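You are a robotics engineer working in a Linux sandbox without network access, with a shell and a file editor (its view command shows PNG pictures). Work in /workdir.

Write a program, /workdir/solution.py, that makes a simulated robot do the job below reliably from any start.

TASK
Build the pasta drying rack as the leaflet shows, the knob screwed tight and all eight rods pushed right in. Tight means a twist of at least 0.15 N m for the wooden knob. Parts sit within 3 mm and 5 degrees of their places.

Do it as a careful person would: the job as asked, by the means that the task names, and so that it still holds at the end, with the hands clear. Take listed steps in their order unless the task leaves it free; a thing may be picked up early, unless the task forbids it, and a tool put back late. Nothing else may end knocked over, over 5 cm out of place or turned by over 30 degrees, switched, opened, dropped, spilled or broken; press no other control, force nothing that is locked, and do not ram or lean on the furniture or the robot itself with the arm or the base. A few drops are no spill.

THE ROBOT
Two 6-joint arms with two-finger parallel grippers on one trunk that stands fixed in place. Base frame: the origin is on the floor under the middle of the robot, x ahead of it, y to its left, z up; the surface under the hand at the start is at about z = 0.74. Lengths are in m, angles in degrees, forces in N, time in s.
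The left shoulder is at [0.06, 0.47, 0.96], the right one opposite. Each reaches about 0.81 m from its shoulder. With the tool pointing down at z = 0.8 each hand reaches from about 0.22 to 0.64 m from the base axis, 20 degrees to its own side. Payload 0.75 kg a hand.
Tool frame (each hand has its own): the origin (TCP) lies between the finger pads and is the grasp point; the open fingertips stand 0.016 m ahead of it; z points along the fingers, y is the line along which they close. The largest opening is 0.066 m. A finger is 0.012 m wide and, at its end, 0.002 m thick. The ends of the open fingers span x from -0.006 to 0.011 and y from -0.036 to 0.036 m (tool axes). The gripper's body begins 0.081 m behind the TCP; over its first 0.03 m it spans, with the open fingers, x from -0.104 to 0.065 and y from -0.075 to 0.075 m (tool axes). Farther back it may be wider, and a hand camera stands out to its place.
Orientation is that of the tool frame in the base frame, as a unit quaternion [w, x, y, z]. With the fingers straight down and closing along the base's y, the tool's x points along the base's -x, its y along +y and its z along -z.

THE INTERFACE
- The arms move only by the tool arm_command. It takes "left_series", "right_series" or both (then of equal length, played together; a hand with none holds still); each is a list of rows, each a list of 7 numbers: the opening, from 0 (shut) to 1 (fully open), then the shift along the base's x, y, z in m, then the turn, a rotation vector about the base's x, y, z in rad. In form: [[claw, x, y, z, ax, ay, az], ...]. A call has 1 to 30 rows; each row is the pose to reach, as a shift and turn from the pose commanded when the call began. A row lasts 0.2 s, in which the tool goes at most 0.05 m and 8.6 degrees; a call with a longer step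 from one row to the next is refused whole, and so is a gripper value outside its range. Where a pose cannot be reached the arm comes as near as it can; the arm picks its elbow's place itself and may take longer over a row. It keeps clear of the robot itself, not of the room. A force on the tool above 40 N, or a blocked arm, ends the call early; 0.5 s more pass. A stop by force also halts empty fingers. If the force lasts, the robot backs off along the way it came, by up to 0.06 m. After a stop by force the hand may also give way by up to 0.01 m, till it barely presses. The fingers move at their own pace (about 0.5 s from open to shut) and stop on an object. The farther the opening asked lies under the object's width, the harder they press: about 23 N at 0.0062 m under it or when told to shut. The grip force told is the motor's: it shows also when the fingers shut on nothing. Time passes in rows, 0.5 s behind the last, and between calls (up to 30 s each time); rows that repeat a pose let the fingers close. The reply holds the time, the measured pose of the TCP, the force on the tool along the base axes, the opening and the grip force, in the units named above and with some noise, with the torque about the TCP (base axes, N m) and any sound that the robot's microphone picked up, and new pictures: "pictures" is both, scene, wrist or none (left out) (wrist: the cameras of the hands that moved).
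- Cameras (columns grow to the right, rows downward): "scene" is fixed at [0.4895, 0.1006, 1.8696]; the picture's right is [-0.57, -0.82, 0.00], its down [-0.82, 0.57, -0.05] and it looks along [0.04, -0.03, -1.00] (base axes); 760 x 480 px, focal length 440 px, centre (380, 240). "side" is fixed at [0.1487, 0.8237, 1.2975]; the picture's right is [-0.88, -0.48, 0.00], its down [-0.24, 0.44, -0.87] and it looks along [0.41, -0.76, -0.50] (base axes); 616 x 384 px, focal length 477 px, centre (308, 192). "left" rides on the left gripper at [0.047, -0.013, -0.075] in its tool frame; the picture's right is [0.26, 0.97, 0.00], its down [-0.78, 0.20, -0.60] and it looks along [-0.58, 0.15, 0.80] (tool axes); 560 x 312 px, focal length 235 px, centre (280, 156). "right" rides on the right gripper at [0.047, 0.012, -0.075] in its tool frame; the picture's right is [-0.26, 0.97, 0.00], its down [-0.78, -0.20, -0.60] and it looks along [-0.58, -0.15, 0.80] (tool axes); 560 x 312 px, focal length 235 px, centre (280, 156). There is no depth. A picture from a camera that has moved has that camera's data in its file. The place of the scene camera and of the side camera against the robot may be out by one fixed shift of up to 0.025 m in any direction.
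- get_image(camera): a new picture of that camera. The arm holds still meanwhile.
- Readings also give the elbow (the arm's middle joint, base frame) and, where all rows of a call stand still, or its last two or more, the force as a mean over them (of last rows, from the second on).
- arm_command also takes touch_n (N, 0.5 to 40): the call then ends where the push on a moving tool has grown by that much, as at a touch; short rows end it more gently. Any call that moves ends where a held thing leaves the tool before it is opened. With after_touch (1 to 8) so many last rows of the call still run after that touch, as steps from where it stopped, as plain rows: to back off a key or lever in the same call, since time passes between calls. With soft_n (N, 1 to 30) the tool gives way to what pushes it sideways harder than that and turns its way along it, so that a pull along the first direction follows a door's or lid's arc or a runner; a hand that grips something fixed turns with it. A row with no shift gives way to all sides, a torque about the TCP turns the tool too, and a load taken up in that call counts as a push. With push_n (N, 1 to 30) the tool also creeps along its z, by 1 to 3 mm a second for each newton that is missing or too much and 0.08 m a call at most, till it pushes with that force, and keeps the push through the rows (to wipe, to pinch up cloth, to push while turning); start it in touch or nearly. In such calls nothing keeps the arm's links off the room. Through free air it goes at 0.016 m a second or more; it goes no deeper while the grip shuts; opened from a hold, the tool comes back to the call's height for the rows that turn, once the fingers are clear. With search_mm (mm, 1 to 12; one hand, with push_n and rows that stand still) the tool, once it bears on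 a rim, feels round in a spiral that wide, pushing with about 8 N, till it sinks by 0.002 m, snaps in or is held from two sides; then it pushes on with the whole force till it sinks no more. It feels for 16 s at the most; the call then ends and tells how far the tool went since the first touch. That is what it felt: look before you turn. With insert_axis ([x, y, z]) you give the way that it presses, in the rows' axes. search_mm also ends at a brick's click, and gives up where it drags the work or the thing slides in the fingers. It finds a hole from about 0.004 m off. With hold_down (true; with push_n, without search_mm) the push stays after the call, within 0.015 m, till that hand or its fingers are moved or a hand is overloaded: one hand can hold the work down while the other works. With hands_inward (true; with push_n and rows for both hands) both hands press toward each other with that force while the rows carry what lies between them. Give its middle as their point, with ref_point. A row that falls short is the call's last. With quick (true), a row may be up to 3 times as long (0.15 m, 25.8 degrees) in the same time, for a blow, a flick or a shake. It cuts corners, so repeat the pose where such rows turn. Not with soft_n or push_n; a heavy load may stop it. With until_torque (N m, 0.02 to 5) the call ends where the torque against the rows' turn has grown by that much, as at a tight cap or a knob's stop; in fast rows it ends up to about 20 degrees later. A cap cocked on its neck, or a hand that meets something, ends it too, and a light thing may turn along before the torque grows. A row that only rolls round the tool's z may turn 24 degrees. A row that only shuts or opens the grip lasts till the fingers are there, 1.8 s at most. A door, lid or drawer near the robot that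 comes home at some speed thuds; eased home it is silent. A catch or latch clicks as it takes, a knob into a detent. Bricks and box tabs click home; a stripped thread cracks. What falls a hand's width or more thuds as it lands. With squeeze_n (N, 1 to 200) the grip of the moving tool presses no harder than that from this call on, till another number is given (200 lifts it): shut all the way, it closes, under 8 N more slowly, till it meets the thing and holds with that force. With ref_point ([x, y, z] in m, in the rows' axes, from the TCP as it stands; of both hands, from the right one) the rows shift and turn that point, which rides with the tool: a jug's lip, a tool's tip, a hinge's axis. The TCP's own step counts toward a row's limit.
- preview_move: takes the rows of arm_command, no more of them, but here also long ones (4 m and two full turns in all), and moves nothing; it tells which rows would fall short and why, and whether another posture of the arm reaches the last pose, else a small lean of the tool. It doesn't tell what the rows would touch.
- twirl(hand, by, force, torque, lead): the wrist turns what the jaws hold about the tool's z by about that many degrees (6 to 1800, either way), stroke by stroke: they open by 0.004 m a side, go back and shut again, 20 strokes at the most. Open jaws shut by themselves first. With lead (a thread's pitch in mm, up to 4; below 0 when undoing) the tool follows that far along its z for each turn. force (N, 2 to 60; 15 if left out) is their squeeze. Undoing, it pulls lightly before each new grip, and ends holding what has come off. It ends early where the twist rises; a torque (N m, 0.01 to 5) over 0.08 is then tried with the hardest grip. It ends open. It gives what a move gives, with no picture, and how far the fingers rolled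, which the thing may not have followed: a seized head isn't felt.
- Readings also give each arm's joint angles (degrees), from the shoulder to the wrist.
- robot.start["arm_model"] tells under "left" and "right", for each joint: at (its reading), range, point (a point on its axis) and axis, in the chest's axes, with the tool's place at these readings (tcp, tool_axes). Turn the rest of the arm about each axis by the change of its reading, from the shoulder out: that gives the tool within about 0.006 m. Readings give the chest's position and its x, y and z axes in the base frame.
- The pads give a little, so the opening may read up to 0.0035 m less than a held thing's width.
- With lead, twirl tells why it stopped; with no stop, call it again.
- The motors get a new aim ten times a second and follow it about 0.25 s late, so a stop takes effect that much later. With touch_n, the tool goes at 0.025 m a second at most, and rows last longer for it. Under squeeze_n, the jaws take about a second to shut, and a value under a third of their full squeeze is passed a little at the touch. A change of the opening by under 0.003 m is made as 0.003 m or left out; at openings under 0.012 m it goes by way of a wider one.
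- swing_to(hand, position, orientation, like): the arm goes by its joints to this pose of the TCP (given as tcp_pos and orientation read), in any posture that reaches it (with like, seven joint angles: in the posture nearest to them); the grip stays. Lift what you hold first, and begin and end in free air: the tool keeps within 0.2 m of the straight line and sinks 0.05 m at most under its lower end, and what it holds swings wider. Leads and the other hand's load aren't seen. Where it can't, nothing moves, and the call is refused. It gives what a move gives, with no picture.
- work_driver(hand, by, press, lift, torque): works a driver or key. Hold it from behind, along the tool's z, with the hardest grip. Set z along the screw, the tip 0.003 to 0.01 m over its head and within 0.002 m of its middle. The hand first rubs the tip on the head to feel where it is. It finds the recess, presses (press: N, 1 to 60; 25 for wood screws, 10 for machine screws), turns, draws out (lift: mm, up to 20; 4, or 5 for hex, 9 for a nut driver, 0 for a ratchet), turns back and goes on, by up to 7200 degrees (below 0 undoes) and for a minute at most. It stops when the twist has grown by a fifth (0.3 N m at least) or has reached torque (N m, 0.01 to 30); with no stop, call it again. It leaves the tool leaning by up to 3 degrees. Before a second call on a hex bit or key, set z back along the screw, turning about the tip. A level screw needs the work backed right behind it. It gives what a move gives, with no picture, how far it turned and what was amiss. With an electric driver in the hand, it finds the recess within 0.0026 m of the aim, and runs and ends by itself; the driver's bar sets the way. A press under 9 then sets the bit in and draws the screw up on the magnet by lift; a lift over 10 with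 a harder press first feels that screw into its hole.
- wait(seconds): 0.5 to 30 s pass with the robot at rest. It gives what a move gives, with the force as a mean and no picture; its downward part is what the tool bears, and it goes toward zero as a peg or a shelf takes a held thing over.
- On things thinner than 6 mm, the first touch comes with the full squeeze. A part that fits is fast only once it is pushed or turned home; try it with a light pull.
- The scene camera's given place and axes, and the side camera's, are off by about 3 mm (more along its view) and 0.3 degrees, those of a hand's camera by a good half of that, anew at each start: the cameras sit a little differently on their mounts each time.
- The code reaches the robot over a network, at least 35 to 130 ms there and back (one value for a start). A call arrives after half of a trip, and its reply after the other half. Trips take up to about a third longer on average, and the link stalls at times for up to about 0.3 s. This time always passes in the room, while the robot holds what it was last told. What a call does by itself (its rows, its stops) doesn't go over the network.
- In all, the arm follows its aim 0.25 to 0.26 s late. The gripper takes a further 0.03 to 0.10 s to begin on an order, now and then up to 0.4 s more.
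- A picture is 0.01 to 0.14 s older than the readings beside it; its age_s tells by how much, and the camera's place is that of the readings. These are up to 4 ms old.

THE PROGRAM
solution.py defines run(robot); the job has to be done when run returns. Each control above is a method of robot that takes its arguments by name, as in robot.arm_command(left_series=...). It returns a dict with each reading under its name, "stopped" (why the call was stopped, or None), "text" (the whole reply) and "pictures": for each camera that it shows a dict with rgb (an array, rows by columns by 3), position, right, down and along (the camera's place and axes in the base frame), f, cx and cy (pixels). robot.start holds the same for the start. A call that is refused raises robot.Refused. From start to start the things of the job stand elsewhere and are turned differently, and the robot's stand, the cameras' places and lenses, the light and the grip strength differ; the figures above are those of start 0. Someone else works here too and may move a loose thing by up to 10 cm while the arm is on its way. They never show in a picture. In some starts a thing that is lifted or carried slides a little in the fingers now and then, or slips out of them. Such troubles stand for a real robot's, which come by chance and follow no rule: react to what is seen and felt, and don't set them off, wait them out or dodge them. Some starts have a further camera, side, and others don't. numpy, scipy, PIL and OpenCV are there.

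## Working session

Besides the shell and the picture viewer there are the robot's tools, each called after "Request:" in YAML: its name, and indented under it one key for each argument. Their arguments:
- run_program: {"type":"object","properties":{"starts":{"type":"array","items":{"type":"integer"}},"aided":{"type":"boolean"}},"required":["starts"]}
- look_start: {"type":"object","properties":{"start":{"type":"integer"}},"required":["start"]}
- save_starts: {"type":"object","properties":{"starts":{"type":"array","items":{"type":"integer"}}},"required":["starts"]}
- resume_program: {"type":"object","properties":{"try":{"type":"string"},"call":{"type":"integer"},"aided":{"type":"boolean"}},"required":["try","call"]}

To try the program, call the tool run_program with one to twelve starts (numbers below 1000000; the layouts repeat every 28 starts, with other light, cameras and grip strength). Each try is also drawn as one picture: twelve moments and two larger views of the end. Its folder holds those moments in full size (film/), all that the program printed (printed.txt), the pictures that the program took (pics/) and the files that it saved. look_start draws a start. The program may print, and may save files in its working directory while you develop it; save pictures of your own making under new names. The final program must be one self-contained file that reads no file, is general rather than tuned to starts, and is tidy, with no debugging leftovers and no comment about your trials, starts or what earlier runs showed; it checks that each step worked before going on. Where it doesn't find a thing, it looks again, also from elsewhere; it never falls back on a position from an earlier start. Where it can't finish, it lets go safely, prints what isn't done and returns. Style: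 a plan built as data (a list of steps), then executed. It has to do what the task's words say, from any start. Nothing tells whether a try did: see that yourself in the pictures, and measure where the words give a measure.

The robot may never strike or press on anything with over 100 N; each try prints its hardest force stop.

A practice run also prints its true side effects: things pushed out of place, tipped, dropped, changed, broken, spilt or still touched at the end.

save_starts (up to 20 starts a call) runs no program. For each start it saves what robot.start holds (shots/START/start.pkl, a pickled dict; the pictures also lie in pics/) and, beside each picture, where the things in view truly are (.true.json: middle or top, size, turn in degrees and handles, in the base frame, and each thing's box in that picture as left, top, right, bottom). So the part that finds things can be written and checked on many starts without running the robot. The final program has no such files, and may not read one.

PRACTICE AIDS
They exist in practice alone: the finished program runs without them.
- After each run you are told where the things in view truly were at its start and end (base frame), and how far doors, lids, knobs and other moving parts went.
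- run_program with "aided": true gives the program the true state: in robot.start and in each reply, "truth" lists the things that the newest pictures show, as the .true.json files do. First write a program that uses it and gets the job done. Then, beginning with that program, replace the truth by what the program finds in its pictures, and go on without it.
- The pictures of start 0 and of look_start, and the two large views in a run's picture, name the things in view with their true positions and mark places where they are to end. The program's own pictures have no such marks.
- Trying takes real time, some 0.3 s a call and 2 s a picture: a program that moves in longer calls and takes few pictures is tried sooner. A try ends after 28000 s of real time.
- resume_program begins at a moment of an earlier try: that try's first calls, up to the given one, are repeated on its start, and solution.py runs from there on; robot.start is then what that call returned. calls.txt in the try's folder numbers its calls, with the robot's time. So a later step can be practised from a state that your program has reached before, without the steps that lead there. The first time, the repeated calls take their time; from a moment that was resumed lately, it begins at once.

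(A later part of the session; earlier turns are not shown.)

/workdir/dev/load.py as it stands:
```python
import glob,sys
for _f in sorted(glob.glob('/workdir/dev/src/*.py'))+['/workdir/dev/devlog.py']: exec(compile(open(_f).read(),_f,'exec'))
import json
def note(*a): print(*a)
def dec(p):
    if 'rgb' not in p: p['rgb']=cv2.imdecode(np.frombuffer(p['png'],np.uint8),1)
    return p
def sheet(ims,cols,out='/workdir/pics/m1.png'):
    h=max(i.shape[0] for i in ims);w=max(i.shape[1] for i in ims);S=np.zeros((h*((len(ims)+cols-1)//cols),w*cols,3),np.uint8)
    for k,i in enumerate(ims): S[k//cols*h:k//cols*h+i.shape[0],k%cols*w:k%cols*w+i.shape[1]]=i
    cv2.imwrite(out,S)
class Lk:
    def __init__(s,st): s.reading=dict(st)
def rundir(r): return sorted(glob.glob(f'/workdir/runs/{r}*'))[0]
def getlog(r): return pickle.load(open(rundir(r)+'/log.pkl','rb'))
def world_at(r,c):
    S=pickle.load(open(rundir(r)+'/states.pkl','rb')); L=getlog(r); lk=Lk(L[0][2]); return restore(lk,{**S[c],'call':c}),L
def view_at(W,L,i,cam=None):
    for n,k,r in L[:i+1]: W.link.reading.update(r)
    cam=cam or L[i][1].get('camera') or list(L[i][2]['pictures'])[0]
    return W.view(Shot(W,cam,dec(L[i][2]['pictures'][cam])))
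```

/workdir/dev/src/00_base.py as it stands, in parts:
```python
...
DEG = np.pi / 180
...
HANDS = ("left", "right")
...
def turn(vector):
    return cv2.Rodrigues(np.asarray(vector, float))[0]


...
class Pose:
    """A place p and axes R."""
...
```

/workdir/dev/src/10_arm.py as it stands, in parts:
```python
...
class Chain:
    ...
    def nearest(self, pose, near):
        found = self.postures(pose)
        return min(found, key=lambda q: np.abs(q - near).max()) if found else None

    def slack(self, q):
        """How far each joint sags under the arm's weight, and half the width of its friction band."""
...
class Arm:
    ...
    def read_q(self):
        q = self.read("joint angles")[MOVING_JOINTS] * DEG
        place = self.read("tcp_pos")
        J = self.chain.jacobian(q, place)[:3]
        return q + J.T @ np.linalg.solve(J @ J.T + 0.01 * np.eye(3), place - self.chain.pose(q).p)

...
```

```bash
cd /workdir
cat > dev/fr2.py <<'EOF'
from load import *
runs={'012':('009_start10',38),'013':('012',99),'014':('013',164),'015':('014',207),'016':('014',207),'018':('016',225),'019':('018',240),'022':('021',336),'025':('022',348)}
D=[]
for r,(p,c) in runs.items():
    W,_=world_at(p,c); L=getlog(r); W.link.reading.update(L[0][2]); ok=True
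    for n,k,rep in L[1:]:
        before={h:a.read_q() for h,a in W.arms.items()}; W.link.reading.update(rep)
        if 'push_n' in k or n=='twirl': break
        if n=='swing_to':
            a=W.arms[k['hand']]; w,x,y,z=k['orientation']; a.command=Pose(k['position'],Rotation.from_quat([x,y,z,w]).as_matrix())
        if n=='arm_command':
            for h,a in W.arms.items():
                if h+'_series' in k:
                    S=np.array(k[h+'_series']); c0=a.command; P=[Pose(c0.p+s[1:4],turn(s[4:])@c0.R) for s in S]; a.command=P[-1]
                    q=a.read_q(); Q=[a.chain.nearest(x,q) for x in [c0]+P]
                    if any(x is None for x in Q) or rep['stopped']: continue
                    sag,band=a.chain.slack(q); D.append(dict(run=r,h=h,Q=np.array(Q),q0=before[h],q=q,sag=sag,band=band,F=rep[h+'_ft_force']))
pickle.dump(D,open('/workdir/dev/fr2.pkl','wb')); print(len(D))
for h in HANDS:
  for j in range(5):
    rows=[]
    for d in D:
        if d['h']!=h or len(d['Q'])<5: continue
        pk=d['Q'][-2,j]; way=np.sign(pk-d['Q'][-1,j])
        if abs(pk-d['Q'][-1,j])<.02*DEG: continue
        mv=(d['q'][j]-d['q0'][j])*way; lag=(pk+d['sag'][j]-d['q'][j])*way; push=(pk+d['sag'][j]-d['q0'][j])*way
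        rows.append((way,push/DEG,mv/DEG,lag/DEG,d['band'][j]/DEG))
    A=np.array(rows); print(h,j,'band %.2f'%A[:,4].mean())
    for w in (1,-1):
        s=''
        for lo,hi in ((-1,0),(0,.15),(.15,.3),(.3,.6),(.6,1.2),(1.2,3),(3,99)):
            m=(A[:,0]==w)&(A[:,1]-A[:,4]>lo)&(A[:,1]-A[:,4]<=hi)
            s+=' | %2d %5.2f±%.2f'%(m.sum(),(A[m,3]-A[m,4]).mean(),(A[m,3]-A[m,4]).std()) if m.sum() else ' |              '
        print('  ',w,s)
EOF
python3 dev/fr2.py
```

```text
260
left 0 band 0.13
   1  |  4 -0.05±0.03 | 17 -0.01±0.07 |  6  0.02±0.05 |  2  0.06±0.03 |  2  0.06±0.13 |  1 -0.06±0.00 |  4  0.00±0.10
   -1  |  1 -0.15±0.00 |  5  0.06±0.03 |  9  0.07±0.06 |  6  0.17±0.13 |  1  0.01±0.00 |  3  0.01±0.03 |  3  0.27±0.17
left 1 band 1.12
   1  |               |  3 -0.03±0.14 | 10  0.12±0.10 |  6  0.30±0.19 |  8  0.17±0.17 |  1  0.13±0.00 | 11  0.09±0.14
   -1  |  3 -0.24±0.13 |  4  0.04±0.09 |  6  0.14±0.09 | 13  0.20±0.24 |  2  0.09±0.18 |  1 -0.08±0.00 |  7  0.17±0.28
left 2 band 0.38
   1  | 14 -0.32±0.23 |  2 -0.02±0.10 |  7  0.02±0.18 | 16  0.00±0.29 |  9  0.00±0.28 |  5  0.12±0.21 |  6 -0.19±0.14
   -1  |  5 -0.31±0.16 |  5 -0.07±0.12 |  2  0.09±0.17 |  6  0.29±0.17 |  7  0.35±0.22 |  4 -0.07±0.48 |  9 -0.07±0.23
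left 3 band 0.25
   1  |  4 -0.08±0.20 |  3 -0.11±0.07 |  5  0.14±0.16 | 14  0.19±0.22 | 13  0.34±0.23 |  3  0.28±0.04 |  7  0.04±0.46
   -1  |  7 -0.41±0.22 |  9 -0.04±0.25 |  8  0.15±0.20 | 14  0.11±0.17 |  3  0.24±0.04 |  1 -0.10±0.00 |  3  0.03±0.11
left 4 band 0.17
   1  | 10 -0.39±0.15 |  4  0.01±0.13 | 11  0.10±0.17 | 10  0.09±0.13 |  3  0.07±0.03 |  3 -0.15±0.41 |  6 -0.01±0.14
   -1  | 10 -0.30±0.23 | 11 -0.04±0.16 |  5  0.02±0.15 |  7  0.03±0.23 |  2  0.06±0.12 |  5  0.09±0.14 |  4 -0.01±0.12
right 0 band 0.13
   1  |  1 -0.06±0.00 |  7  0.07±0.06 |  6  0.12±0.05 |  2  0.12±0.11 |  1 -0.00±0.00 |  4  0.09±0.07 | 15  0.39±0.72
   -1  |               |  8  0.01±0.06 |  5  0.04±0.07 |  2 -0.00±0.01 |  2  0.06±0.01 |  2 -0.05±0.05 |  5  0.10±0.19
right 1 band 1.11
   1  |               |  3  0.08±0.08 | 10  0.00±0.12 |  6  0.18±0.21 |  1  0.07±0.00 |  9  0.13±0.20 | 14  0.06±0.20
   -1  |  5 -0.60±0.92 |  4 -0.17±0.12 |  6  0.06±0.12 | 10  0.08±0.14 |               |  2 -0.06±0.09 | 12 -0.27±0.81
right 2 band 0.38
   1  |  3 -0.53±0.22 |  9 -0.01±0.26 |  4 -0.09±0.13 |  6 -0.14±0.16 |  6  0.10±0.31 |  5  0.17±0.17 | 11  0.12±0.43
   -1  |  2 -0.47±0.15 |  2 -0.03±0.09 |  5  0.01±0.21 |  4  0.12±0.09 |  3  0.17±0.06 | 10  0.13±0.26 | 11 -0.00±0.39
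right 3 band 0.25
   1  | 13 -0.25±0.19 |  7 -0.13±0.19 |  5 -0.22±0.17 |  3  0.20±0.25 |  3  0.28±0.25 |  1  1.04±0.00 |  7  0.19±0.31
   -1  | 13 -0.18±0.29 |  6 -0.09±0.20 |  2 -0.28±0.07 |  8  0.20±0.11 |  2  0.47±0.24 |  2 -0.21±0.30 |  6  0.01±0.50
right 4 band 0.17
   1  |  6  0.03±0.15 |  5 -0.07±0.13 | 12 -0.04±0.28 |  4  0.30±0.21 |  2 -0.09±0.17 |  3  0.27±0.45 | 12  0.22±0.36
   -1  |  2  0.03±0.15 |  2 -0.06±0.01 |  5 -0.06±0.11 |  4  0.17±0.08 |  4 -0.15±0.28 |  7  0.27±0.23 | 14  0.06±0.25
```

```bash
cd /workdir; ls; ls dev dev/src; wc -l dev/src/*.py dev/common.py dev/devlog.py
```

```text
dev
pics
runs
shots
solution.py
start0
dev:
cal0.pkl
cal0.py
cal1.py
cal2.pkl
cal2.py
common.py
devlog.py
dims.py
e1.py
e10.py
e11.py
e12.py
e13.py
e14.py
e15.py
e16.py
e17.py
e18.py
e2.py
e3.py
e4.py
e5.py
e6.py
e7.py
e8.py
e9.py
fing.pkl
fing.py
fing2.py
fits.py
fr.py
fr2.pkl
fr2.py
kin0.py
load.py
mk.py
mont.py
pics.py
src
t1.py
t2.py
t3.py
t4.py
t5.py
tab.py
v0.py

dev/src:
00_base.py
10_arm.py
20_shapes.py
30_fit.py
35_space.py
40_world.py
50_calibrate.py
60_hands.py
  106 dev/src/00_base.py
  246 dev/src/10_arm.py
  135 dev/src/20_shapes.py
  242 dev/src/30_fit.py
  178 dev/src/35_space.py
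  169 dev/src/40_world.py
  124 dev/src/50_calibrate.py
  184 dev/src/60_hands.py
   60 dev/common.py
   98 dev/devlog.py
 1542 total
```

```bash
cd /workdir; cat dev/src/00_base.py dev/src/10_arm.py
```

```text
import copy
import itertools

import cv2
import numpy as np
from scipy.spatial.transform import Rotation

DEG = np.pi / 180
EX, EY, UP = np.eye(3)
HANDS = ("left", "right")


class Trouble(Exception):
    """A step did not work."""


# ---------------------------------------------------------------- geometry

def rx(a):
    c, s = np.cos(a), np.sin(a)
    return np.array([[1, 0, 0], [0, c, -s], [0, s, c]])


def ry(a):
    c, s = np.cos(a), np.sin(a)
    return np.array([[c, 0, s], [0, 1, 0], [-s, 0, c]])


def rz(a):
    c, s = np.cos(a), np.sin(a)
    return np.array([[c, -s, 0], [s, c, 0], [0, 0, 1]])


def norm(v):
    return float(np.linalg.norm(v))


def unit(v):
    v = np.asarray(v, float)
    return v / np.maximum(np.linalg.norm(v, axis=-1, keepdims=True), 1e-12)


def turn(vector):
    return cv2.Rodrigues(np.asarray(vector, float))[0]


def rotvec(rot):
    return Rotation.from_matrix(rot).as_rotvec()


def wrap(angle, period=2 * np.pi):
    return (angle + period / 2) % period - period / 2


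def heading(v):
    return float(np.arctan2(v[1], v[0]))


def skew(v):
    return np.array([[0, -v[2], v[1]], [v[2], 0, -v[0]], [-v[1], v[0], 0]])


class Pose:
    """A place p and axes R."""

    def __init__(self, p=(0, 0, 0), R=None):
        self.p = np.array(p, float)
        self.R = np.eye(3) if R is None else np.array(R, float)

    def __matmul__(self, other):
        return Pose(self.p + self.R @ other.p, self.R @ other.R)

    def __call__(self, points):
        return np.asarray(points, float) @ self.R.T + self.p

    def local(self, points):
        return (np.asarray(points, float) - self.p) @ self.R

    def inv(self):
        return Pose(-self.p @ self.R, self.R.T)

    def shifted(self, shift):
        return Pose(self.p + shift, self.R)

    def nudged(self, step):
        """Shifted and turned along its own axes."""
        return self @ Pose(step[:3], turn(step[3:]))

    def step_to(self, other):
        return np.r_[self.local(other.p), rotvec(self.R.T @ other.R)]

    def towards(self, other, share):
        return self.nudged(self.step_to(other) * share)

    @property
    def yaw(self):
        return heading(self.R[:, 0])

    @property
    def lean(self):
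        return float(np.arccos(np.clip(self.R[2, 2], -1, 1)))


def tool_axes(azimuth, tilt, roll=0.0):
    """Fingers tilted from straight down towards the azimuth; roll 0 has the camera below."""
    return rz(azimuth) @ ry(np.pi - tilt) @ rz(roll)


# ---------------------------------------------------------------- the arms

MOVING_JOINTS = [0, 1, 3, 4, 5, 6]
FULL_OPENING = 0.066
STIFFNESS = np.array([160, 265, 300, 70, 130, 20])


class Chain:
    """Kinematics of one arm, from the robot's own arm model."""

    def __init__(self, start, hand):
        model = start["arm_model"][hand]
        points = np.array(model["point"]) + np.round(start["chest position"], 3)
        self.shoulder = points[1]
        self.sense = model["axis"][0][2]
        upper = points[3] - points[1]
        self.upper = norm(upper)
        self.fore = norm(points[5] - points[3])
        self.hand = norm(np.array(model["tcp"]) - model["point"][5])
        self.crook = np.arcsin(upper[:2] @ rz(self.sense * model["at"][0] * DEG)[:2, 0] / self.upper)
        self.crook -= model["at"][1] * DEG
        self.low, self.high = np.array(model["range"])[MOVING_JOINTS].T * DEG

    def frames(self, q):
        """The tool's pose, a point on each joint's axis, and the axes."""
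        waist = rz(self.sense * q[0])
        elbow = self.shoulder + waist @ ry(q[1] + self.crook)[:, 2] * self.upper
        fore = waist @ ry(q[1] + q[2])
        wrist = elbow + fore[:, 2] * self.fore
        rolled = fore @ rz(self.sense * q[3])
        R = rolled @ ry(q[4]) @ rz(self.sense * q[5])
        points = np.array([self.shoulder, self.shoulder, elbow, wrist, wrist, wrist])
        axes = np.array([self.sense * UP, waist[:, 1], waist[:, 1], self.sense * fore[:, 2],
                         rolled[:, 1], self.sense * R[:, 2]])
        return Pose(wrist + R[:, 2] * self.hand, R), points, axes

    def pose(self, q):
        return self.frames(q)[0]

    def jacobian(self, q, point):
        _, points, axes = self.frames(q)
        return np.hstack([np.cross(axes, point - points), axes]).T

    def postures(self, pose, margin=0.0):
        """All joint angles that reach the pose."""
        wrist = pose.p - pose.R[:, 2] * self.hand - self.shoulder
        reach = norm(wrist)
        if not 0.1 < reach < self.upper + self.fore - 0.002:
            return []
        azimuth = heading(wrist)
        slope = np.arccos(wrist[2] / reach)
        upper = slope - np.arccos((self.upper ** 2 + reach ** 2 - self.fore ** 2) / (2 * self.upper * reach))
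        fore = slope + np.arccos((self.fore ** 2 + reach ** 2 - self.upper ** 2) / (2 * self.fore * reach))
        M = (rz(azimuth) @ ry(fore)).T @ pose.R
        found = []
        for flip in (1, -1):
            q = np.array([self.sense * azimuth, upper - self.crook, fore - upper + self.crook,
                          self.sense * np.arctan2(flip * M[1, 2], flip * M[0, 2]),
                          flip * np.arccos(np.clip(M[2, 2], -1, 1)),
                          self.sense * np.arctan2(flip * M[2, 1], -flip * M[2, 0])])
            if np.all(q > self.low + margin) and np.all(q < self.high - margin):
                found.append(q)
        return found

    def nearest(self, pose, near):
        found = self.postures(pose)
        return min(found, key=lambda q: np.abs(q - near).max()) if found else None

    def slack(self, q):
        """How far each joint sags under the arm's weight, and half the width of its friction band."""
        pose, points, axes = self.frames(q)
        centres = np.array([0.3 * points[1] + 0.7 * points[2], (points[2] + points[3]) / 2,
                            points[3] + 0.09 * pose.R[:, 2]])
        weights = np.outer([7.8, 6.9, 8.8], -UP)
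        shoulder = np.cross(centres - points[1], weights).sum(0) @ axes[1]
        elbow = np.cross(centres[1:] - points[2], weights[1:]).sum(0) @ axes[2]
        sag = np.array([0, 0.19 * shoulder, 0.09 * elbow, 0, 0.05, 0])
        band = np.array([0.13, 0.5 + 0.08 * abs(shoulder), 0.38, 0.25, 0.17, 0.3])
        return sag * DEG, band * DEG


class Arm:
    """One arm, moved in true coordinates: its joints' zero errors, sag and friction are allowed for."""

    def __init__(self, link, hand):
        self.link, self.name = link, hand
        self.chain = Chain(link.reading, hand)
        self.zero = np.zeros(6)
        self.shift = np.zeros(3)
        self.trim = {1: np.zeros(6), -1: np.zeros(6)}
        self.command = self.read_pose()
        self.grip = 1.0
        self.force = np.zeros(3)
        self.aim = self.q

    def read(self, what):
        return np.array(self.link.reading[f"{self.name}_{what}"], float)

    def read_q(self):
        q = self.read("joint angles")[MOVING_JOINTS] * DEG
        place = self.read("tcp_pos")
        J = self.chain.jacobian(q, place)[:3]
        return q + J.T @ np.linalg.solve(J @ J.T + 0.01 * np.eye(3), place - self.chain.pose(q).p)

    def read_pose(self):
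        return self.chain.pose(self.read_q())

    @property
    def q(self):
        return self.read_q() + self.zero

    @property
    def pose(self):
        return self.tool(self.q)

    @property
    def target(self):
        return self.tool(self.aim)

    @property
    def opening(self):
        return float(self.read("opening"))

    def tool(self, q):
        return self.chain.pose(q).shifted(self.shift)

    def correct(self, errors):
        """Takes in newly found errors of the joints' zeros and of the arm's place."""
        self.zero, self.aim, self.shift = self.zero + errors[:6], self.aim + errors[:6], self.shift + errors[6:]

    def rest(self):
        """Takes where the arm is as where it should be."""
        self.aim = self.q

    def postures(self, pose):
        return self.chain.postures(pose.shifted(-self.shift))

    def solve(self, pose, near=None):
        q = self.chain.nearest(pose.shifted(-self.shift), self.aim if near is None else near)
        if q is None:
            raise Trouble(f"the {self.name} hand cannot reach there")
        return q

    def lead(self, q, way):
        """The joint command that brings the joints to q when they come in the given directions."""
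        sag, band = self.chain.slack(q)
        trim = np.where(way > 0, self.trim[1], np.where(way < 0, self.trim[-1], (self.trim[1] + self.trim[-1]) / 2))
        strain = self.force @ self.chain.jacobian(q, self.chain.pose(q).p)[:3] / STIFFNESS if self.force.any() else 0
        return q - self.zero - sag + way * band + trim + strain

    def send(self, commands, **options):
        """Plays joint commands as rows, in as many calls as they need."""
        poses = [self.chain.pose(q) for q in commands]
        rows, last = [], self.command
        for pose in poses:
            step = last.step_to(pose)
            count = int(max(norm(step[:3]) / 0.048, norm(step[3:]) / (8.3 * DEG))) + 1
            rows += [last.towards(pose, (i + 1) / count) for i in range(count)]
            last = pose
        while rows:
            part, rows = rows[:30], rows[30:]
            series = [[self.grip, *(pose.p - self.command.p), *rotvec(pose.R @ self.command.R.T)] for pose in part]
            reply = self.link.call("arm_command", **{self.name + "_series": np.array(series).tolist()}, **options)
            self.command = part[-1]
            if reply["stopped"]:
                self.force = np.zeros(3)
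                self.swing(self.q)
                return reply["stopped"]
        return None

    def follow(self, path, free=True, **options):
        """Goes through the true joint angles of the path and comes to rest inside the friction band."""
        commands, way, last = [], np.zeros(6), self.q if free else self.aim
        for q in path:
            way = np.where(np.abs(q - last) > 0.03 * DEG, np.sign(q - last), way)
            commands.append(self.lead(q, way))
            last = q
        self.aim = path[-1]
        stop = self.send(commands + commands[-1:] * 2 + [self.lead(self.aim, np.zeros(6))], **options)
        if free and not stop:
            miss = np.clip(self.aim - self.q, -0.5 * DEG, 0.5 * DEG)
            for side in (1, -1):
                self.trim[side] += 0.6 * miss * (way == side)
                self.trim[side] = np.clip(self.trim[side], -1.0 * DEG, 1.0 * DEG)
        return stop

    def line(self, pose, pace=0.02, start=None):
        """Joint angles along the straight way to the pose."""
        q = self.aim if start is None else start
        begin = self.tool(q)
        step = begin.step_to(pose)
        count = int(max(norm(step[:3]) / pace, norm(step[3:]) / (pace * 5))) + 1
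        path = []
        for i in range(count):
            q = self.solve(begin.towards(pose, (i + 1) / count), q)
            path.append(q)
        return path

    def glide(self, pose, pace=0.02, free=True, **options):
        return self.follow(self.line(pose, pace), free, **options)

    def press(self, pose, force, pace=0.003):
        """Glides while in touch with something, leaning on it with the force."""
        self.force = np.array(force, float)
        return self.glide(pose, pace, free=False)

    def settle(self, pose, within=0.0006, tries=4):
        """Glides to the pose and corrects what the readings show to be left."""
        self.force = np.zeros(3)
        for _ in range(tries):
            self.glide(pose)
            if norm(self.pose.p - pose.p) < within:
                break

    def set_opening(self, width, **options):
        self.grip = float(np.clip(width / FULL_OPENING, 0, 1))
        row = [self.grip, 0, 0, 0, 0, 0, 0]
        return self.link.call("arm_command", **{self.name + "_series": [row] * 2}, **options)

    def swing(self, q):
        """Goes by the joints to the true angles q."""
        command = self.lead(q, np.zeros(6))
        pose = self.chain.pose(command)
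        x, y, z, w = Rotation.from_matrix(pose.R).as_quat().tolist()
        like = np.insert(command / DEG, 2, 0.0).tolist()
        reply = self.link.call("swing_to", hand=self.name, position=pose.p.tolist(), orientation=[w, x, y, z], like=like)
        self.command, self.aim = pose, q
        return reply["stopped"]


class Link:
    """The robot, with its newest readings."""

    def __init__(self, robot):
        self.robot = robot
        self.reading = dict(robot.start)

    def call(self, control, **arguments):
        try:
            reply = getattr(self.robot, control)(**arguments)
        except self.robot.Refused as refusal:
            raise Trouble(f"{control} was refused: {refusal}") from None
        self.reading.update(reply)
        return reply
```

```bash
cd /workdir; cat dev/src/20_shapes.py dev/src/30_fit.py
```

```text
# ---------------------------------------------------------------- what the parts look like

BEVEL = 0.0002


class Shape:
    """The edges of a thing and boxes round its bulk, in its own axes."""

    def __init__(self):
        self.edges, self.sharp = np.zeros((0, 4, 3)), np.zeros(0, bool)
        self.solids, self.bulk = [], []

    def line(self, a, b, face, other_face, sharp=True):
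        """An edge between two faces; one that is not sharp shows only where it is the outline."""
        self.edges = np.append(self.edges, [[a, b, face, other_face]], 0)
        self.sharp = np.append(self.sharp, sharp)
        return self

    def fill(self, at, half, core=1.0):
        """A box round some of the bulk; its core hides what lies behind it."""
        self.bulk.append((at, np.array(half)))
        self.solids.append((at, np.array(half) * core))
        return self

    def box(self, hx, hy, low, high, at=Pose()):
        self.fill(at @ Pose((0, 0, (low + high) / 2)), (hx, hy, (high - low) / 2))
        hx, hy = hx - BEVEL, hy - BEVEL
        corners = [(hx, hy), (-hx, hy), (-hx, -hy), (hx, -hy)]
        sides = np.array([EY, -EX, -EY, EX]) @ at.R.T
        up = at.R[:, 2]
        for i, (a, b) in enumerate(zip(corners, corners[1:] + corners[:1])):
            self.line(at((*a, high)), at((*b, high)), sides[i], up)
            self.line(at((*a, low)), at((*a, high)), sides[i], sides[i - 1])
            self.line(at((*a, low)), at((*b, low)), sides[i], -up)
        return self

    def rim(self, at, radius, corners):
        """The mouth of a hole, seen from the side that the z of 'at' points to."""
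        angles = (np.arange(corners + 1) + 0.5) * 2 * np.pi / corners
        points = at(np.c_[np.cos(angles), np.sin(angles), 0 * angles] * radius / np.cos(np.pi / corners))
            self.line(a, b, at.R[:, 2], at.R[:, 2])
        return self

    def lathe(self, profile, facets=24):
        """A turned piece, from its radii and heights going up."""
        points = np.array([(0, 0, profile[0][1])] + [(r, 0, z) for r, z in profile] + [(0, 0, profile[-1][1])])
        normals = unit(np.cross(EY, np.diff(points, axis=0)))
        for angle, i in itertools.product(np.arange(facets) * 2 * np.pi / facets, range(1, len(profile) + 1)):
            here, before, between, after = (rz(angle + step * np.pi / facets) for step in (0, -1, 1, 2))
            self.line(here @ points[i], after @ points[i], between @ normals[i - 1], between @ normals[i],
                      sharp=normals[i - 1] @ normals[i] < 0.7)
            if i < len(profile):
                self.line(here @ points[i], here @ points[i + 1], before @ normals[i], between @ normals[i], sharp=False)
        for ((r, low), (s, high)), angle in itertools.product(zip(profile, profile[1:]), np.arange(3) * np.pi / 3):
            half = np.array([0.87 * min(r, s), 0.5 * min(r, s), (high - low) / 2 + 0.0003])
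            self.solids.append((Pose((0, 0, (low + high) / 2), rz(angle)), half))
        radius, low, high = points[:, 0].max(), profile[0][1], profile[-1][1]
        self.bulk.append((Pose((0, 0, (low + high) / 2)), np.array([radius, radius, (high - low) / 2])))
        return self

    def outline(self, eye, gap):
        """Points on the edges that face the eye, 'gap' radians apart, their directions, and the points per edge."""
        sight = unit(eye - self.edges[:, 0])
        one, other = (sight * self.edges[:, 2]).sum(1), (sight * self.edges[:, 3]).sum(1)
        a, b = self.edges[np.where(self.sharp, np.maximum(one, other) > 0.04, one * other < 0), :2].transpose(1, 0, 2)
        sight = eye - (a + b) / 2
        counts = np.minimum(np.linalg.norm(np.cross(b - a, sight), axis=1) / (sight ** 2).sum(1) / gap, 60)
        ends = np.cumsum(counts)
        marks = np.arange(0.5, counts.sum())
        edge = np.searchsorted(ends, marks)
        share = (ends[edge] - marks) / counts[edge]
        return b[edge] + (a - b)[edge] * share[:, None], unit(b - a)[edge], np.maximum(counts[edge], 4)


FOOT_HALF, FOOT_HEIGHT, SOCKET_HALF = 0.075, 0.024, 0.0094
POST_HALF, TENON_HALF, TENON_LENGTH, NECK_HALF = 0.012, 0.009, 0.019, 0.007
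POST_SHOULDER, NECK_TOP, STUD_TOP, STUD_RADIUS = 0.165, 0.236, 0.251, 0.0024
HOLDER_HALF, HOLDER_HEIGHT = 0.04, 0.03
HUB_HALF, HUB_HEIGHT, BORE_HALF, ROD_HOLE = 0.03, 0.026, 0.0078, 0.0063
SPACER_HALF, SPACER_HEIGHT = 0.014, 0.022
KNOB_PROFILE = [(0.0102, 0), (0.0102, 0.007), (0.0146, 0.012), (0.0159, 0.017), (0.016, 0.0243), (0.0119, 0.031)]
ROD_RADIUS, ROD_LENGTH, ROD_REST_HEIGHT, ROD_PITCH = 0.006, 0.17, 0.02, 0.04


def bored(half, height, bore_turn=0.0):
    shape = Shape().box(half, half, 0, height)
    shape.rim(Pose((0, 0, height), rz(bore_turn)), BORE_HALF, 4)
    return shape.rim(Pose((0, 0, 0), rz(bore_turn) @ rx(np.pi)), BORE_HALF, 4)


def rod_hole(i):
    """The mouth of a hub's i-th hole, with z pointing out of it."""
    return Pose(R=rz(i * np.pi / 2)) @ Pose((HUB_HALF, 0, HUB_HEIGHT / 2), ry(np.pi / 2))


def hub_shape(bore_turn):
    shape = bored(HUB_HALF, HUB_HEIGHT, bore_turn)
    for i in range(4):
        shape.rim(rod_hole(i), ROD_HOLE, 16)
    return shape


def finger_shape(opening):
    """The finger edges that the hand's own camera sees against the room."""
    shape = Shape()
    lines = np.array([[(5.8, 1.9, 23.2), (12.7, 14.7, -9.2)], [(3.7, 1.65, 20.85), (-1.7, 1.55, 20.55)],
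                      [(-3.4, 1.4, 22.2), (-16.1, 4.7, -14.9)]]) / 1000
    for side, (a, b) in itertools.product((1, -1), lines + opening / 2 * EY):
        shape.line(a * (1, side, 1), b * (1, side, 1), -UP, -UP)
    return shape


FINGER_HULLS = [
    np.array([(7, 0.5, 23), (-5.5, 0.5, 23), (7, 3, 23), (-5.5, 3, 23), (20, 27, -40), (20, 5, -40),
              (-24, 6, -40), (-24, 27, -40), (-34, 6, -70), (-34, 27, -70)]) / 1000,
    np.array([(x, y, z) for x, z in ((20, -36), (24.5, -44), (24.5, -51), (21, -58), (15, -70), (0, -70))
              for y in (6, 28)]) / 1000]

SHAPES = {
    "foot": Shape().box(FOOT_HALF, FOOT_HALF, 0, FOOT_HEIGHT).rim(Pose((0, 0, FOOT_HEIGHT)), SOCKET_HALF, 4),
    "holder": Shape().box(HOLDER_HALF, HOLDER_HALF, 0, HOLDER_HEIGHT),
    "post": Shape().box(TENON_HALF, TENON_HALF, -TENON_LENGTH, 0).box(POST_HALF, POST_HALF, 0, POST_SHOULDER)
                   .box(NECK_HALF, NECK_HALF, POST_SHOULDER, NECK_TOP)
                   .lathe([(STUD_RADIUS, NECK_TOP + 0.002), (STUD_RADIUS, STUD_TOP)], 12),
    "pale hub": hub_shape(0),
    "dark hub": hub_shape(np.pi / 4),
    "spacer": bored(SPACER_HALF, SPACER_HEIGHT),
    "knob": Shape().lathe(KNOB_PROFILE),
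    "rod": Shape().lathe([(ROD_RADIUS, -ROD_LENGTH / 2), (ROD_RADIUS, ROD_LENGTH / 2)]),
    "leaflet": Shape().fill(Pose(R=ry(35 * DEG)) @ Pose((0.03, 0, 0.16)), (0.035, 0.215, 0.17)),
    "rest": Shape().fill(Pose((0, 0, 0.002)), (0.065, 0.08, 0.002)),
}


# ---------------------------------------------------------------- fitting shapes to pictures

class Unknown:
    """Numbers to be found, each with the spread that is expected of it."""

    def __init__(self, spread):
        self.spread = np.maximum(np.array(spread, float), 1e-7)
        self.value = np.zeros(len(self.spread))
        self.expected = np.zeros(len(self.spread))
        self.doubt = np.diag(self.spread ** 2)


def spread(across, along, tip, spin):
    """Spread of a pose: shifts across and along its z in mm, turns across and about its z in degrees."""
    return np.r_[np.array([across, across, along]) / 1000, np.array([tip, tip, spin]) * DEG]


def carried(offset):
    """Turns a small step of a pose into the step of what is fixed to it at this offset."""
    return np.block([[offset.R.T, -offset.R.T @ skew(offset.p)], [np.zeros((3, 3)), offset.R.T]])


class Guess:
    """A pose that depends on unknowns, and on the pose of a parent if it has one."""

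    def __init__(self, base, own=None, parent=None, terms=()):
        self.base, self.parent = base, parent
        self.own = None if own is None else Unknown(own)
        self.terms = list(terms) + ([] if own is None else [(self.own, np.eye(6))])

    def relative(self):
        return self.base.nudged(sum((M @ unknown.value for unknown, M in self.terms), np.zeros(6)))

    def pose(self):
        return self.relative() if self.parent is None else self.parent.pose() @ self.relative()

    def dependence(self):
        if self.parent is None:
            return self.terms
        return self.terms + [(unknown, carried(self.relative()) @ M) for unknown, M in self.parent.dependence()]


def hidden(eye, points, solids):
    """Which points lie behind or in one of the boxes."""
    blocked = np.zeros(len(points), bool)
    for at, half in solids:
        start, way = at.local(eye), (points - eye) @ at.R
        way = np.where(np.abs(way) < 1e-9, 1e-9, way)
        near, far = (0.0003 - half - start) / way, (half - 0.0003 - start) / way
        enter, leave = np.minimum(near, far).max(1), np.maximum(near, far).min(1)
        blocked |= (enter < leave) & (enter < 1) & (enter > 0)
    return blocked


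class View:
    """One picture and the pose of its camera."""

    def __init__(self, picture, camera):
        self.image = cv2.GaussianBlur(picture["rgb"].astype(np.float32), (0, 0), 0.7)
        self.f = picture["f"]
        self.centre = np.array([picture["cx"], picture["cy"]]) - 0.5
        self.camera = camera
        self.clear = np.zeros(self.image.shape[:2], np.uint8)
        self.clear[3:-3, 3:-3] = 1
        self.solids, self.hands, self.maps = [], {}, {}
        dx, dy = (cv2.Sobel(self.image, cv2.CV_32F, *order, scale=0.125) for order in ((1, 0), (0, 1)))
        self.tensor = [cv2.GaussianBlur((a * b).sum(2), (0, 0), 0.8) for a, b in ((dx, dx), (dx, dy), (dy, dy))]
        self.grain = max(2.0, 1.3 * float(np.sqrt(np.median(self.tensor[0] + self.tensor[2]))))

    def project(self, points, camera=None):
        seen = (camera or self.camera).local(points)
        return seen[..., :2] / np.maximum(seen[..., 2:], 1e-3) * self.f + self.centre

    def rays(self, pixels):
        pixels = np.atleast_2d(pixels)
        return np.c_[(pixels - self.centre) / self.f, np.ones(len(pixels))] @ self.camera.R.T

    def shows(self, pixels):
        rows, columns = self.clear.shape
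        return self.clear[np.clip(pixels[..., 1] + 0.5, 0, rows - 1).astype(int),
                          np.clip(pixels[..., 0] + 0.5, 0, columns - 1).astype(int)] > 0

    def mask_fingers(self, tool, opening):
        covered = np.zeros_like(self.clear)
        for hull, side in itertools.product(FINGER_HULLS, (1, -1)):
            pixels = self.project(tool((hull + opening / 2 * EY) * (1, side, 1)))
            cv2.fillConvexPoly(covered, cv2.convexHull(np.round(pixels).astype(np.int32)), 1)
        self.clear &= 1 - cv2.dilate(covered, np.ones((5, 5), np.uint8))

    def edge_map(self, reach):
        """For eight directions, how near each pixel is to an edge across that direction."""
        if reach not in self.maps:
            xx, xy, yy = self.tensor
            layers = []
            for angle in np.arange(8) * np.pi / 8:
                lead = np.maximum(np.cos(2 * angle) * (xx - yy) + np.sin(2 * angle) * 2 * xy - 0.6 * (xx + yy), 0) * 2.5
                layer = (lead / (lead + (2 * self.grain) ** 2) * self.clear).astype(np.float32)
                if reach > 1:
                    layer = cv2.dilate(cv2.blur(layer, (3, 3)), np.ones((reach | 1, reach | 1), np.uint8))
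                    layer = cv2.GaussianBlur(layer, (0, 0), reach / 2.5)
                layer = np.where(self.clear > 0, layer, 0.6 * layer + 0.15)
                layers.append(layer.astype(np.float16))
            self.maps[reach] = np.array(layers)
        return self.maps[reach]

    def find_edges(self, pixels, normals, reach):
        """How far along each normal the likeliest edge lies, and how clear it is."""
        steps = np.arange(-reach - 1, reach + 1.01, 0.5)
        along = normals[:, ::-1] * (1, -1)
        profile = 0
        for offset in (-1.5, 0, 1.5):
            grid = ((pixels + offset * along)[:, None] + normals[:, None] * steps[:, None]).astype(np.float32)
            profile = profile + cv2.remap(self.image, grid[..., 0], grid[..., 1], cv2.INTER_LINEAR,
                                          borderMode=cv2.BORDER_REPLICATE) / 3
        slope = np.linalg.norm(profile[:, 2:] - profile[:, :-2], axis=2)
        before, here, after = slope[:, :-2], slope[:, 1:-1], slope[:, 2:]
        clarity = here ** 2 / (here ** 2 + (1.5 * self.grain) ** 2) * ((here >= before) & (here > after))
        k = (clarity * here ** 0.25 * np.exp(-0.5 * (steps[2:-2] / (0.6 * reach)) ** 2)).argmax(1)
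        pick = np.arange(len(k)), k
        bend = np.minimum(before[pick] - 2 * here[pick] + after[pick], -1e-6)
        distance = steps[2:-2][k] + np.clip(0.25 * (before[pick] - after[pick]) / bend, -0.5, 0.5)
        return distance, clarity[pick] * self.shows(pixels + normals * distance[:, None])


class Fit:
    """Finds the unknowns for which the shapes' edges lie on the pictures' edges.

    Each sighting is (view, guess of its camera, [(name, shape, guess of its pose), ...]).
    """

    def __init__(self, sightings):
        self.sightings = sightings
        self.slots, size = {}, 0
        for _, camera, bodies in sightings:
            for guess in [camera] + [body[2] for body in bodies]:
                for unknown, _ in guess.dependence():
                    if unknown not in self.slots:
                        self.slots[unknown] = slice(size, size + len(unknown.spread))
                        size += len(unknown.spread)
        self.spread = np.concatenate([unknown.spread for unknown in self.slots])
        self.random = np.random.default_rng(0)
        self.match, self.seen, self.score = {}, {}, 0.0

    def get(self):
        return np.concatenate([unknown.value - unknown.expected for unknown in self.slots]) / self.spread

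    def put(self, x):
        for unknown, slot in self.slots.items():
            unknown.value = unknown.expected + x[slot] * unknown.spread

    def samples(self, view, camera, bodies, gap):
        """Visible edge points: pixels, normals, their change with the unknowns, body names, points per edge."""
        eye = camera.pose()
        poses = [guess.pose() for _, _, guess in bodies]
        solids = view.solids + [(pose @ at, half) for pose, body in zip(poses, bodies) for at, half in body[1].solids]
        found = []
        for (name, shape, guess), pose in zip(bodies, poses):
            local, ways, counts = shape.outline(pose.local(eye.p), gap / view.f)
            points = pose(local)
            keep = (eye.local(points)[:, 2] > 0.015) & view.shows(view.project(points, eye))
            keep[keep] = ~hidden(eye.p, points[keep], solids)
            local, ways, counts, seen = local[keep], ways[keep], counts[keep], eye.local(points[keep])
            lens = np.zeros((len(seen), 2, 3))
            lens[:, 0, 0] = lens[:, 1, 1] = 1
            lens[:, :, 2] = -seen[:, :2] / seen[:, 2:]
            lens *= view.f / seen[:, 2, None, None]
            moved = lens @ (eye.R.T @ pose.R)
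            by_body = np.concatenate([moved, np.cross(local[:, None], moved)], 2)
            by_camera = -np.concatenate([lens, np.cross(seen[:, None], lens)], 2)
            J = np.zeros((len(seen), 2, len(self.spread)))
            for change, source in ((by_body, guess), (by_camera, camera)):
                for unknown, M in source.dependence():
                    J[..., self.slots[unknown]] += change @ (M * unknown.spread)
            normals = unit(np.einsum("nij,nj->ni", moved, ways))[:, ::-1] * (1, -1)
            found.append((view.project(points[keep], eye), normals, J, np.full(len(seen), name), counts))
        return [np.concatenate(column) for column in zip(*found)]

    def refine(self, reaches=(4, 3, 2, 2)):
        x = self.get()
        for reach in reaches:
            rows = []
            for view, camera, bodies in self.sightings:
                pixels, normals, J, names, counts = self.samples(view, camera, bodies, 3)
                if len(pixels):
                    rows.append((*view.find_edges(pixels, normals, reach), np.einsum("ni,nij->nj", normals, J), names, counts))
            if not rows:
                self.match, self.seen, self.score = {}, {}, -np.inf
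                return self
            distance, clarity, J, names, counts = (np.concatenate(column) for column in zip(*rows))
            step, width = np.zeros(len(x)), reach / 3.5
            for _ in range(6):
                weight = clarity ** 2 / (1 + ((distance - J @ step) / width) ** 2) ** 2 / (0.4 * width ** 2 + 0.02 * counts)
                H = J.T @ (J * weight[:, None]) + np.eye(len(x))
                step = np.linalg.solve(H, J.T @ (weight * distance) - x)
            x = x + step
            self.put(x)
        agree = clarity * np.exp(-0.5 * ((distance - J @ step) / 0.7) ** 2)
        self.match = {name: float(agree[names == name].mean()) for name in set(names)}
        self.seen = {name: float(agree[names == name].sum()) for name in set(names)}
        self.score = float((agree - 0.25).sum() - x @ x / 2)
        doubt = np.linalg.inv(H) * np.outer(self.spread, self.spread)
        for unknown, slot in self.slots.items():
            unknown.doubt = doubt[slot, slot]
        return self

    def candidates(self, count):
        """A few different values of the unknowns that suit the pictures, by a narrowing random search."""
        x0 = self.get()
        parts = [(view, *self.samples(view, camera, bodies, 5)[:3]) for view, camera, bodies in self.sightings]
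        parts = [part for part in parts if len(part[1])]
        if not parts:
            return []
        J = np.concatenate([np.einsum("ni,nij->nj", part[2], part[3]) for part in parts])
        gains, axes = np.linalg.eigh(J.T @ J / len(J))
        gains = np.sqrt(np.maximum(gains, 1e-9))
        swarm = self.random.normal(size=(2500, len(x0))) * self.random.uniform(0.3, 1.3, (2500, 1))
        for reach in [r for r in (16, 8, 4) if r < gains[-1]] + [4, 2, 2, 1]:
            score = -(swarm ** 2).sum(1) / 2
            for view, pixels, normals, slope in parts:
                layers = view.edge_map(reach)
                moved = pixels + 0.5 + ((swarm - x0) @ slope.reshape(-1, len(x0)).T).reshape(len(swarm), -1, 2)
                layer = np.round(np.arctan2(normals[:, 1], normals[:, 0]) / (np.pi / 8)).astype(int) % 8
                score += layers[layer, np.clip(moved[..., 1], 0, layers.shape[1] - 1).astype(int),
                                np.clip(moved[..., 0], 0, layers.shape[2] - 1).astype(int)].sum(1, dtype=np.float32)
            swarm, best = swarm[np.argsort(-score)[:400]], []
            while len(swarm) and len(best) < 24:
                best.append(swarm[0])
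                swarm = swarm[np.linalg.norm((swarm - swarm[0]) @ axes * gains, axis=1) > 0.6 * reach + 0.6]
            best = np.array(best)
            jitter = self.random.normal(size=(1200, len(x0))) * np.minimum(0.5, 0.4 * reach / gains) @ axes.T
            swarm = np.vstack([best, best[(len(best) * self.random.random(1200) ** 2).astype(int)] + jitter])
        return list(best[:count])

    def search(self, count=4):
        results = []
        for x in [self.get()] + self.candidates(count):
            self.put(x)
            results.append((self.refine((4, 2.5, 2)).score, self.get()))
        self.put(max(results, key=lambda result: result[0])[1])
        return self.refine((2, 2))
```

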